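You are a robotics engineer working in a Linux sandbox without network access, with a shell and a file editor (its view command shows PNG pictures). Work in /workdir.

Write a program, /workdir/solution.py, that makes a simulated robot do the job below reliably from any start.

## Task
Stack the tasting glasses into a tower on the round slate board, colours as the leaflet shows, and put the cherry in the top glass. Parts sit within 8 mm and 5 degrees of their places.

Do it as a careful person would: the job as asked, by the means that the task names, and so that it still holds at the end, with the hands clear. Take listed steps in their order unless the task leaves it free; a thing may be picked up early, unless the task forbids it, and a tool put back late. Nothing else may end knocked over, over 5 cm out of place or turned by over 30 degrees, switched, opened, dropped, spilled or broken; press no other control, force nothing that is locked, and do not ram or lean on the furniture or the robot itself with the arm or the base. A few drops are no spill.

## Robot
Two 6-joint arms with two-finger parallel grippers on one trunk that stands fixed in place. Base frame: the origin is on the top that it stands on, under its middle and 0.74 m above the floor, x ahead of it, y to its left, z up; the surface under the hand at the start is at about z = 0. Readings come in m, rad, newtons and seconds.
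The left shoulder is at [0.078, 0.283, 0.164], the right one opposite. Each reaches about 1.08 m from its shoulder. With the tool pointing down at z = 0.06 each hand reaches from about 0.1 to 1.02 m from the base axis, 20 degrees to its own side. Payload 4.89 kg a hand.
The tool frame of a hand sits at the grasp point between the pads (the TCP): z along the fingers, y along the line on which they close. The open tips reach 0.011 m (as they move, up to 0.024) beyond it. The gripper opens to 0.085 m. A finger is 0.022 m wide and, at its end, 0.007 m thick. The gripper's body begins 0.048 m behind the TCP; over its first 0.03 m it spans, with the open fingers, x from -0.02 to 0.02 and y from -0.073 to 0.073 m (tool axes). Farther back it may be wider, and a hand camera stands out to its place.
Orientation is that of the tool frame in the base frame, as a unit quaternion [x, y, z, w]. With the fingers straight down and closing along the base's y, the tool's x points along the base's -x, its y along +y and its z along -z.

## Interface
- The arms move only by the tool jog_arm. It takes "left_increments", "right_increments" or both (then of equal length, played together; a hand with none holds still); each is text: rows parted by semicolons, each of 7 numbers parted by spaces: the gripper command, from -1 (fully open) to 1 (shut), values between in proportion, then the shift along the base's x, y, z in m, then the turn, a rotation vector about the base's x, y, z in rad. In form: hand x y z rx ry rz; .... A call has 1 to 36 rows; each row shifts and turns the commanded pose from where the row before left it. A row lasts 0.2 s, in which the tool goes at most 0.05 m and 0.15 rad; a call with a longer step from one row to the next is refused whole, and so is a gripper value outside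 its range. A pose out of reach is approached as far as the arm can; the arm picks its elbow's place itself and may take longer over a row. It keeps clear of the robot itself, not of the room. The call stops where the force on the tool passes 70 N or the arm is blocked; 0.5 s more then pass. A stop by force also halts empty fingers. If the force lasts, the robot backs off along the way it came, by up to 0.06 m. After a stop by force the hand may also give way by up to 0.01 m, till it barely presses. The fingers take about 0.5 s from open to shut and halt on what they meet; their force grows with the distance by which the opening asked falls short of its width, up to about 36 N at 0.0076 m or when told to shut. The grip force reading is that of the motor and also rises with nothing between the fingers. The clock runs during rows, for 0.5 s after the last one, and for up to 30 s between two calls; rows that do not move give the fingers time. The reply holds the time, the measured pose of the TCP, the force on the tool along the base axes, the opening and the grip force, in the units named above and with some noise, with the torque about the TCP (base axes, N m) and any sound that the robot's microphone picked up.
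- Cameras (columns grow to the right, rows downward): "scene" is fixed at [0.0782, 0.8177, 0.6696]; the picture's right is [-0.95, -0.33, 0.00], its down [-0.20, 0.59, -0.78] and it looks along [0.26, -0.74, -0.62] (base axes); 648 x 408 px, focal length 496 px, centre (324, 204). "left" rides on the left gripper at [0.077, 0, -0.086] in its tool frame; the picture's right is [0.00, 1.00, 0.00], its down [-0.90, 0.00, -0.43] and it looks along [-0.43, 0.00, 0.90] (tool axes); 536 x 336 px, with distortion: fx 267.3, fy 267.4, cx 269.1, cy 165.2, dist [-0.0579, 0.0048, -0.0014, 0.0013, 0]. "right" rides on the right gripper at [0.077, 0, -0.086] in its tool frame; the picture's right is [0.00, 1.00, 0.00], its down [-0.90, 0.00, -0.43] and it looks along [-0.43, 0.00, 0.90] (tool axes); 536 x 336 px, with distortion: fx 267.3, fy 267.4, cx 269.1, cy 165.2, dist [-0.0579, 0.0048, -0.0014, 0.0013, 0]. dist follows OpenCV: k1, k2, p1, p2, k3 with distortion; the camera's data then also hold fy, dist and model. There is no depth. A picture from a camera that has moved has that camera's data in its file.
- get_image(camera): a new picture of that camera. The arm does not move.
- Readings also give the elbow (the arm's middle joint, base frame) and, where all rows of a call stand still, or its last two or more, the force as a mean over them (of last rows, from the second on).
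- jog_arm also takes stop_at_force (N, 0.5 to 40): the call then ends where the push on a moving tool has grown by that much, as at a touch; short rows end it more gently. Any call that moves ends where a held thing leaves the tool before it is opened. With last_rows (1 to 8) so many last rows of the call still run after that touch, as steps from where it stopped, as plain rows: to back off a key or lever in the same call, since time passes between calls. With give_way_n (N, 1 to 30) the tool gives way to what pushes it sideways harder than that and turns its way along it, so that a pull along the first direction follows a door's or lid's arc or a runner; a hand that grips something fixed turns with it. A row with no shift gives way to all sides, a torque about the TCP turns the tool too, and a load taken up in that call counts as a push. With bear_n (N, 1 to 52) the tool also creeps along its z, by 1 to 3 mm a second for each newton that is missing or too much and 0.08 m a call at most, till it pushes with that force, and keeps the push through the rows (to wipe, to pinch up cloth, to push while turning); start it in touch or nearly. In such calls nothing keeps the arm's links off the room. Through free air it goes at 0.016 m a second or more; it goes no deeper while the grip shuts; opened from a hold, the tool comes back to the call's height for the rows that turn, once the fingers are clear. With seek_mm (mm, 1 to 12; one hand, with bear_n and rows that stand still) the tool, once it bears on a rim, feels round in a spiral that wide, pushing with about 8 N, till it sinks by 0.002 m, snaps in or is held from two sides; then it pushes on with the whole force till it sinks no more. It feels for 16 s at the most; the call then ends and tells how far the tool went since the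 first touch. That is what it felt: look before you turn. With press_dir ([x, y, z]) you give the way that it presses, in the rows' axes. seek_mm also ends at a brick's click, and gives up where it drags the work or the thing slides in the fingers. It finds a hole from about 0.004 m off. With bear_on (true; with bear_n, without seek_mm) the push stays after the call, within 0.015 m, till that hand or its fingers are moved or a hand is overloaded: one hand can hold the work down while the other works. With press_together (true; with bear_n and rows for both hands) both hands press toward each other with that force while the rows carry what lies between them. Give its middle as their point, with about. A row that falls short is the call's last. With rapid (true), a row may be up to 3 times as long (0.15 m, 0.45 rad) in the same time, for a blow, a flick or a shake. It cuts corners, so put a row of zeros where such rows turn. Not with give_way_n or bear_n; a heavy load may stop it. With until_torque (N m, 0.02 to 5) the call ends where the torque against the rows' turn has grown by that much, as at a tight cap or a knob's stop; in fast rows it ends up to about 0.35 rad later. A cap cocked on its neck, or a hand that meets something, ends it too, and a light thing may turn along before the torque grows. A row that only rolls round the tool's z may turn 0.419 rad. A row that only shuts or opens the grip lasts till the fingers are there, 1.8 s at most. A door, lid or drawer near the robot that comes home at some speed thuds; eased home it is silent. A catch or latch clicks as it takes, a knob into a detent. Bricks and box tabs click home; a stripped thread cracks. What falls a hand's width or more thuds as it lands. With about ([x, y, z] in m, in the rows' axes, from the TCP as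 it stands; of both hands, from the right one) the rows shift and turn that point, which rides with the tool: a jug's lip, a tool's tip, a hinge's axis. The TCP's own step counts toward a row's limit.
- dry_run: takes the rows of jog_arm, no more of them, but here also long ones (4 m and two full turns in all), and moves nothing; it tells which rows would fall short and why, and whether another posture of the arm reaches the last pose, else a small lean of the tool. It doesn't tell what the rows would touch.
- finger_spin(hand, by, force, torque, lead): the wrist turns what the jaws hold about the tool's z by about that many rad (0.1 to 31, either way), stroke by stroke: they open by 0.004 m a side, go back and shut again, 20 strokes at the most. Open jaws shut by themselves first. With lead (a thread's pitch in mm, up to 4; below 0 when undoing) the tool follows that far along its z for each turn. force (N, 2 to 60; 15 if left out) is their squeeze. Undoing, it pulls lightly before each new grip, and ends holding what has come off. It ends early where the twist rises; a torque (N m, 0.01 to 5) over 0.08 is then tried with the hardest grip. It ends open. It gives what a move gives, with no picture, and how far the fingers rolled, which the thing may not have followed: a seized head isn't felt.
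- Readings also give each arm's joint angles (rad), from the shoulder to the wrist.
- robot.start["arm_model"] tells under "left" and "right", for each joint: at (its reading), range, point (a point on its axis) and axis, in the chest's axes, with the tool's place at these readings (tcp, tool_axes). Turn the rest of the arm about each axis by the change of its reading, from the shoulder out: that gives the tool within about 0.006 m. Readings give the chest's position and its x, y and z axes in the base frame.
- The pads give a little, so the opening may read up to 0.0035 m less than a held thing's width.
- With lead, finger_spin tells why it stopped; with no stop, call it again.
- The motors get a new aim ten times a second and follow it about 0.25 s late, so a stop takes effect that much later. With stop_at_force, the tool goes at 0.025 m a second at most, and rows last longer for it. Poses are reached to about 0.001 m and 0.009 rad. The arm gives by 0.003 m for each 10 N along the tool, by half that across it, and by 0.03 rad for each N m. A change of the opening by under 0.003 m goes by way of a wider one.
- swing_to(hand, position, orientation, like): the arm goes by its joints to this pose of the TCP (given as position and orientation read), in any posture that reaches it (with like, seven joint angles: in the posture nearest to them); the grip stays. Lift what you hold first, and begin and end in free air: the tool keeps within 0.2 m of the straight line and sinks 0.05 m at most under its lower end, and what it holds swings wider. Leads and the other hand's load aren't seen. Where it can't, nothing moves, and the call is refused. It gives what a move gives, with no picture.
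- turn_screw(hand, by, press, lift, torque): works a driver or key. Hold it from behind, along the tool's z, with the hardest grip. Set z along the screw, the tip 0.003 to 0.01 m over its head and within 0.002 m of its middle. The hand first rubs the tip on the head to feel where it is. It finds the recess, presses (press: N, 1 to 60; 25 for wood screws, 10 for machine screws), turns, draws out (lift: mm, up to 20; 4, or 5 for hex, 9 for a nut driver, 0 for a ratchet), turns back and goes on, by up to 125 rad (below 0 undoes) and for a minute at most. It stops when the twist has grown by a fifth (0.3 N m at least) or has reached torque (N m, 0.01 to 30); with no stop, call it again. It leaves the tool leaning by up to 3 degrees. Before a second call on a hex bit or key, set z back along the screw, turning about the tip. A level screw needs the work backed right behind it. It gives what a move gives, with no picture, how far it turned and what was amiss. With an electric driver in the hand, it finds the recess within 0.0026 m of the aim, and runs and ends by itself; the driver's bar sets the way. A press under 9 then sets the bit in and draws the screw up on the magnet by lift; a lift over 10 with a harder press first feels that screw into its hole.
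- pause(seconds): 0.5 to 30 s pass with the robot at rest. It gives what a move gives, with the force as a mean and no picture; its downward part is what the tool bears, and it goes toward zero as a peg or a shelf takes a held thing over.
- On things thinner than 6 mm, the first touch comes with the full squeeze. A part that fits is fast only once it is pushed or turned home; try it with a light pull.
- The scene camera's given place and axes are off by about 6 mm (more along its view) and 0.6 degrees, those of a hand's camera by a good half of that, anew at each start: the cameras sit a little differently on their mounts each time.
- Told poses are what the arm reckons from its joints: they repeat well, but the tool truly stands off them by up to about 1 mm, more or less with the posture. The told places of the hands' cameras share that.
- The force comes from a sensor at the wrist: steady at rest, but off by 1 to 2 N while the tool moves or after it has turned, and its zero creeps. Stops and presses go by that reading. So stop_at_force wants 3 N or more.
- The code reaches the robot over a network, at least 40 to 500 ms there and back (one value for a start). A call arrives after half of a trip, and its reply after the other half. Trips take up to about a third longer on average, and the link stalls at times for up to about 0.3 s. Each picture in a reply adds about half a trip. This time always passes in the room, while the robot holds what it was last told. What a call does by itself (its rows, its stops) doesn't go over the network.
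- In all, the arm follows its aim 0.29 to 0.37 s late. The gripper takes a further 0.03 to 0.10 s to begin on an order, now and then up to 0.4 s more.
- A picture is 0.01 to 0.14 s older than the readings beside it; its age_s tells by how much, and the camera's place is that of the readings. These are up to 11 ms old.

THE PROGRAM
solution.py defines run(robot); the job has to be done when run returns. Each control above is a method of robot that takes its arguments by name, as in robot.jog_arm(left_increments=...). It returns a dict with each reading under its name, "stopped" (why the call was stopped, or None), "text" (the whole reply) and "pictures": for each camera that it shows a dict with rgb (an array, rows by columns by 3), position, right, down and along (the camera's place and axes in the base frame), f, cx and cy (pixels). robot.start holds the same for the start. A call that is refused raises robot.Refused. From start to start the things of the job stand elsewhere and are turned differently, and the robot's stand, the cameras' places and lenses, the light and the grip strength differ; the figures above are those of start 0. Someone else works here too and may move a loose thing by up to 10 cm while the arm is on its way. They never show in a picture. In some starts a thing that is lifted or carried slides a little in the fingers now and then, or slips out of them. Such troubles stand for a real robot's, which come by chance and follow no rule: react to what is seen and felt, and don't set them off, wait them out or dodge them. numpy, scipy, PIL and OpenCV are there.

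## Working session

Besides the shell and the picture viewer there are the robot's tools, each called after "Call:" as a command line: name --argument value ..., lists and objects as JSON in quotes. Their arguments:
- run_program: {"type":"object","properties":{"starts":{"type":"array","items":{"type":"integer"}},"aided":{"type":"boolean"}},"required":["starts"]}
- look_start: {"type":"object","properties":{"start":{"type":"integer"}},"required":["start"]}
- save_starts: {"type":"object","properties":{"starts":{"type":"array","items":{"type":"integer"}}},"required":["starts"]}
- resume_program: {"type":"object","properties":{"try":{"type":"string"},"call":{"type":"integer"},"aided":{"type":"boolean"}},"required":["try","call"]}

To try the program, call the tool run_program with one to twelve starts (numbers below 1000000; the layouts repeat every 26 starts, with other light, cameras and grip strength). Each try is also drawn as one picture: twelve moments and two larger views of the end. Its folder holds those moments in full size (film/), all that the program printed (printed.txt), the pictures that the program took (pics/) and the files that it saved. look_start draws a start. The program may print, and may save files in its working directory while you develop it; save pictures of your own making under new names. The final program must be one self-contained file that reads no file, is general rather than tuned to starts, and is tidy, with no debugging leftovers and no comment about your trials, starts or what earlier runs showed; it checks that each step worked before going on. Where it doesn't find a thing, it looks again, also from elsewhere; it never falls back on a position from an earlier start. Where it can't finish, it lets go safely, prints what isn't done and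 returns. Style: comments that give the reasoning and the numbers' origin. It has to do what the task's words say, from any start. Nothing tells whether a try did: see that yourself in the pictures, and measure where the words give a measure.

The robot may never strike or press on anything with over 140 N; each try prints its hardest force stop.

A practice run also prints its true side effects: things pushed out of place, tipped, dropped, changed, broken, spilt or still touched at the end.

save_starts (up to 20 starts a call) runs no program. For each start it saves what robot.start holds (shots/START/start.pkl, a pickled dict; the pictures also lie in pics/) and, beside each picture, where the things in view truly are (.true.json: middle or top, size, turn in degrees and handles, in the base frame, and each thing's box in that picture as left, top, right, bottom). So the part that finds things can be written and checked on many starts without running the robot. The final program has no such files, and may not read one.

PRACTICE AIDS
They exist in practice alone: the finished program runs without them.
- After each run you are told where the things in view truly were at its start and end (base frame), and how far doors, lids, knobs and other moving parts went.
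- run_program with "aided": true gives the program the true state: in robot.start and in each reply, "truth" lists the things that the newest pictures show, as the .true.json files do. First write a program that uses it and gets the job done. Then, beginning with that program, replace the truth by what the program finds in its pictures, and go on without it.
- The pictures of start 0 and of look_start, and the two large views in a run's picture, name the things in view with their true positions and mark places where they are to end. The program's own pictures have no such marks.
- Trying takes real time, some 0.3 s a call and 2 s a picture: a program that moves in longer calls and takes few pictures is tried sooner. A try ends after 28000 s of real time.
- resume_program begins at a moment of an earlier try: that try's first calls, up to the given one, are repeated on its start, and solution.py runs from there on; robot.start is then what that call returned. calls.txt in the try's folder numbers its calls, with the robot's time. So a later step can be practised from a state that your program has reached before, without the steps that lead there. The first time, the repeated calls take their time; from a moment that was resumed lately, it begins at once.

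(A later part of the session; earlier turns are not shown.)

View /workdir/dev/chk_a.png

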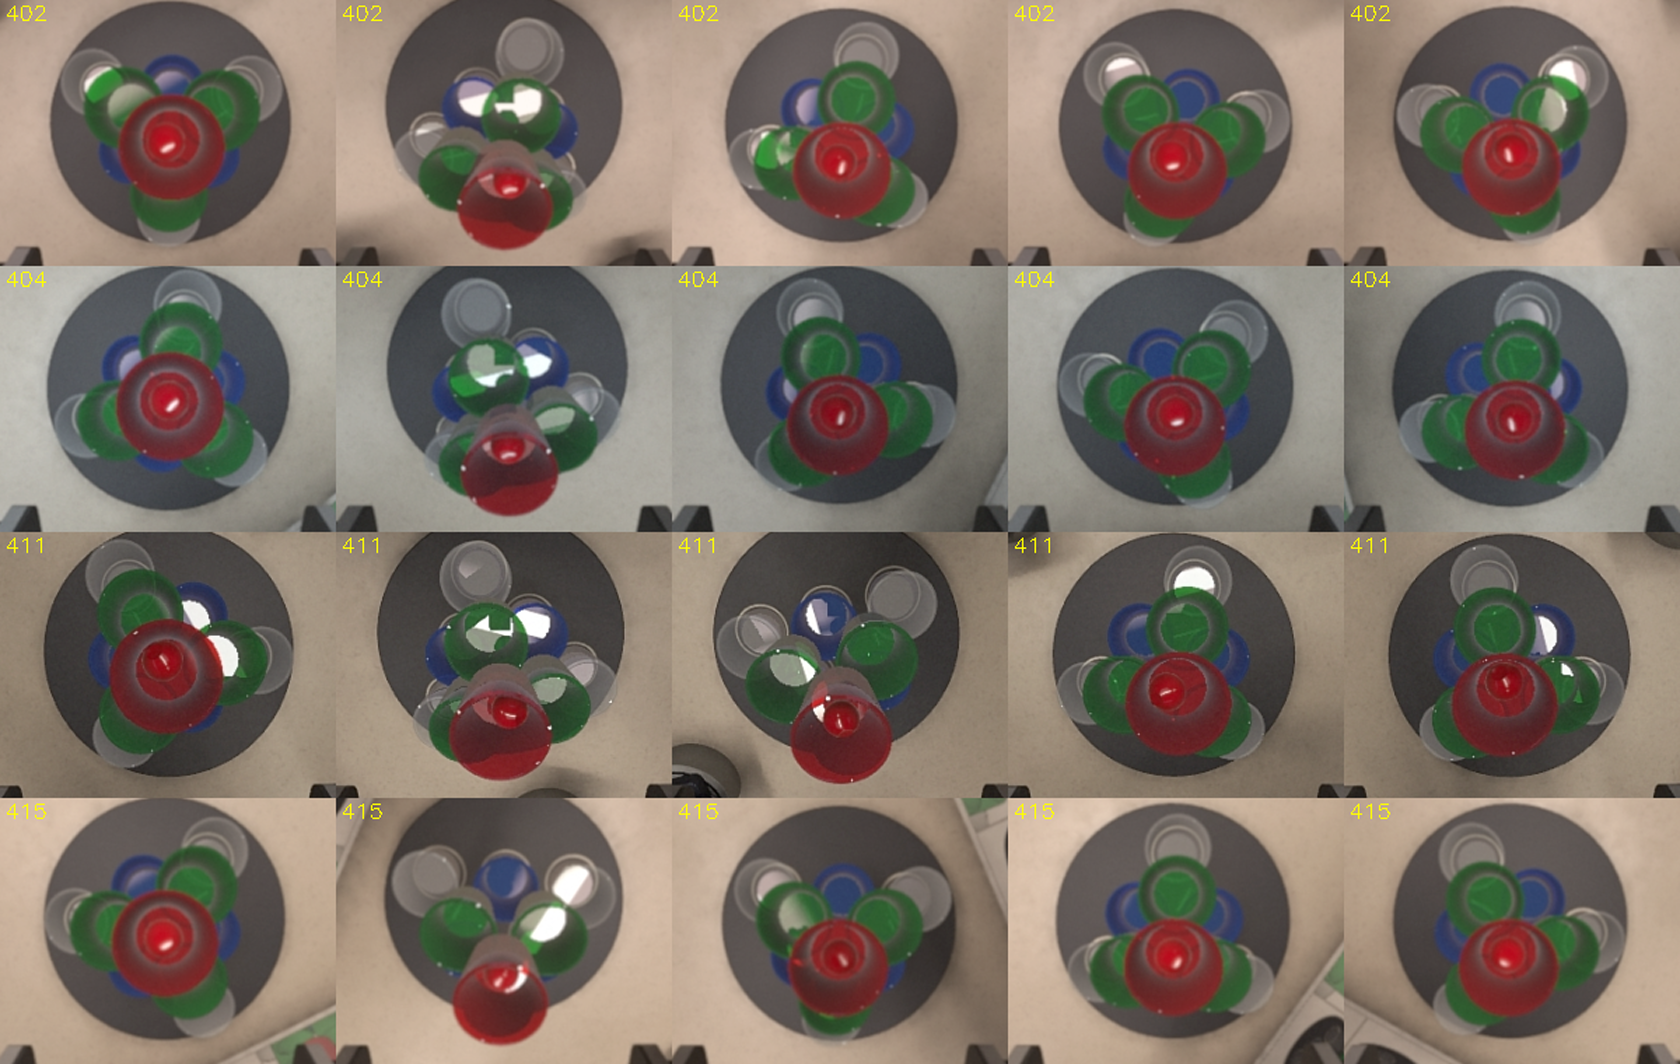

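View /workdir/dev/chk_b.png

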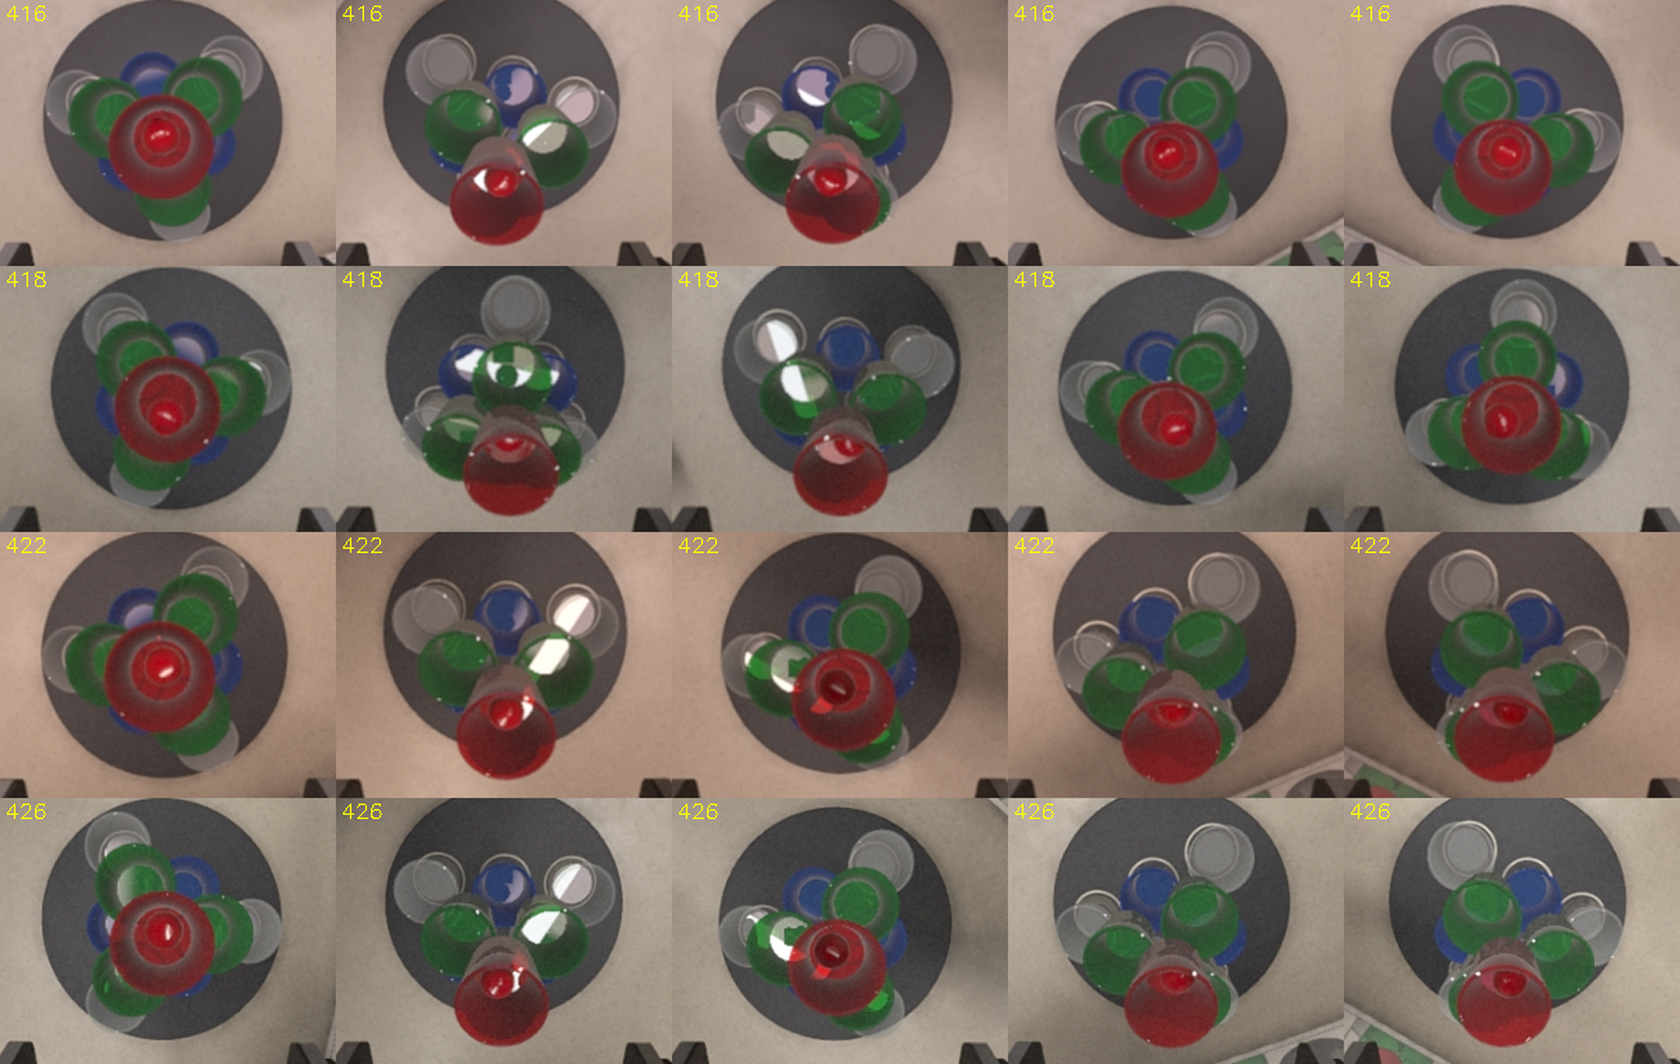

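View /workdir/dev/chk_c.png

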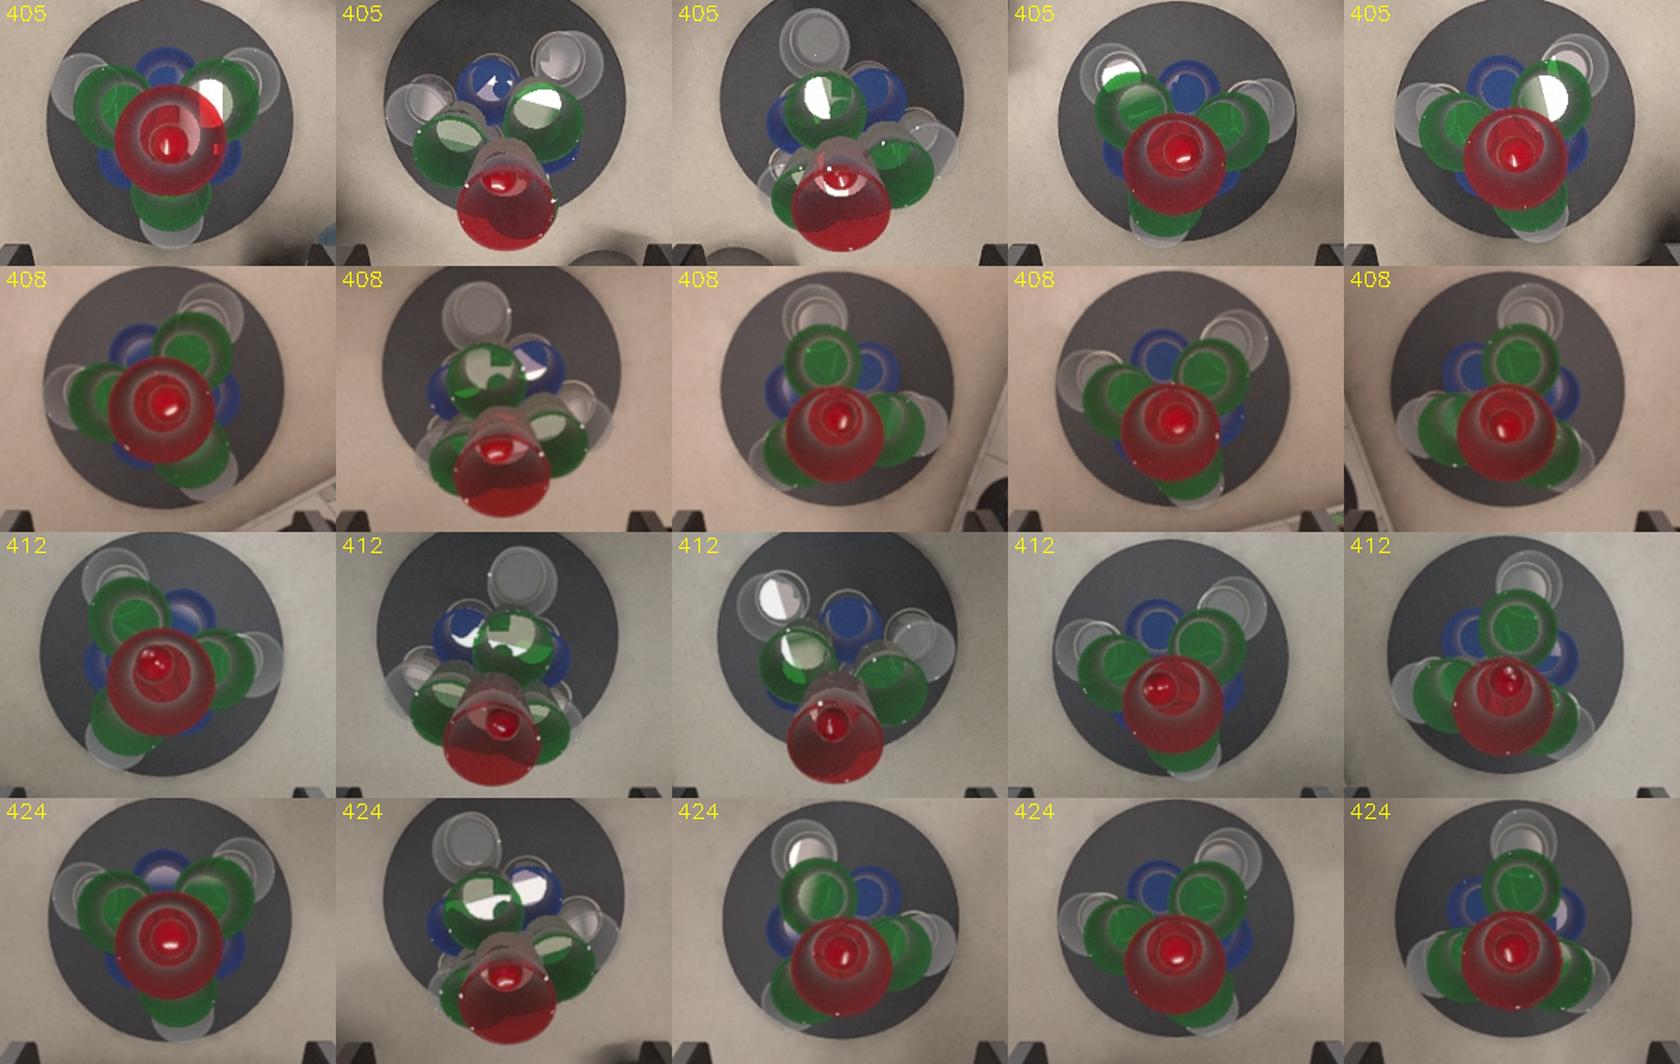

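```bash
cd /workdir && for d in runs/040_start*; do cmp -s solution.py $d/solution.py && echo "== $d same file" || echo "== $d DIFFERENT"; tail -n 5 $d/printed.txt; done; sed -n 1,40p solution.py
```

```text
== runs/040_start402 same file
The tower stands, with the cherry in the top glass.
== runs/040_start404 same file
The tower stands, with the cherry in the top glass.
== runs/040_start405 same file
The tower stands, with the cherry in the top glass.
== runs/040_start408 same file
The tower stands, with the cherry in the top glass.
== runs/040_start411 same file
The tower stands, with the cherry in the top glass.
== runs/040_start412 same file
The tower stands, with the cherry in the top glass.
== runs/040_start415 same file
Looking again: the green glass is not where it was
The tower stands, with the cherry in the top glass.
== runs/040_start416 same file
Looking again: the blue glass is not where it was
The tower stands, with the cherry in the top glass.
== runs/040_start418 same file
The tower stands, with the cherry in the top glass.
== runs/040_start422 same file
Looking again: the green glass is not where it was
The tower stands, with the cherry in the top glass.
== runs/040_start424 same file
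The tower stands, with the cherry in the top glass.
== runs/040_start426 same file
Looking again: the clear glass is not where it was
The tower stands, with the cherry in the top glass.
"""Stack the tasting glasses into a tower on the slate board and put the cherry in the top glass.

The hand cameras survey the table, are calibrated on the slate's rings and read the colours
off the leaflet. Each glass is then gripped at its rim, carried low along a way that is free
for the whole arm, lowered until it is felt to stand, and checked in a picture. Whenever
something is not as expected, the robot looks again and goes on from what it sees.
"""

import itertools

import cv2
import numpy as np
from scipy import ndimage
from scipy.optimize import least_squares, linear_sum_assignment
from scipy.spatial.transform import Rotation

UP = np.array([0.0, 0.0, 1.0])

# ---------------------------------------------------------------------------
# The things of the job (metres; sizes as measured on the things themselves)
# ---------------------------------------------------------------------------

GLASS_HEIGHT, RIM_RADIUS, FOOT_RADIUS, WALL = 0.060, 0.026, 0.021, 0.0023
TAPER = np.arctan2(RIM_RADIUS - FOOT_RADIUS, GLASS_HEIGHT)    # also the rise of a lying glass's axis
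LYING_HEIGHT = (RIM_RADIUS + FOOT_RADIUS) / 2 * np.cos(TAPER)    # of its middle
GLASS_FLOOR = 0.009     # thickness of its base
BOARD_RADIUS, BOARD_TOP = 0.117, 0.009
RING_RADIUS, RING_PITCH = 0.024, 0.062    # the six white rings on the slate
CHERRY_RADIUS, CHERRY_HEIGHT = 0.0115, 0.020
LEAFLET_WIDTH, LEAFLET_DEPTH, LEAFLET_TOP = 0.420, 0.193, 0.265
STEP_ICONS = np.array([[0.463, 0.125], [0.703, 0.125], [0.942, 0.125], [0.224, 0.567]])    # shares of the page
TABLE_X, TABLE_Y = (-0.09, 0.73), (-0.85, 0.85)    # the table's side edges are looked for within TABLE_Y
COLOURS = ("blue", "clear", "green", "red")

# Every round thing is a cut cone: radius at the foot, radius at the top, height.
SHAPES = {
    "glass": (FOOT_RADIUS, RIM_RADIUS, GLASS_HEIGHT),
    "cherry": (CHERRY_RADIUS, CHERRY_RADIUS, CHERRY_HEIGHT),
    "dish": (0.030, 0.043, 0.013),
    "board": (BOARD_RADIUS, BOARD_RADIUS, BOARD_TOP),
```

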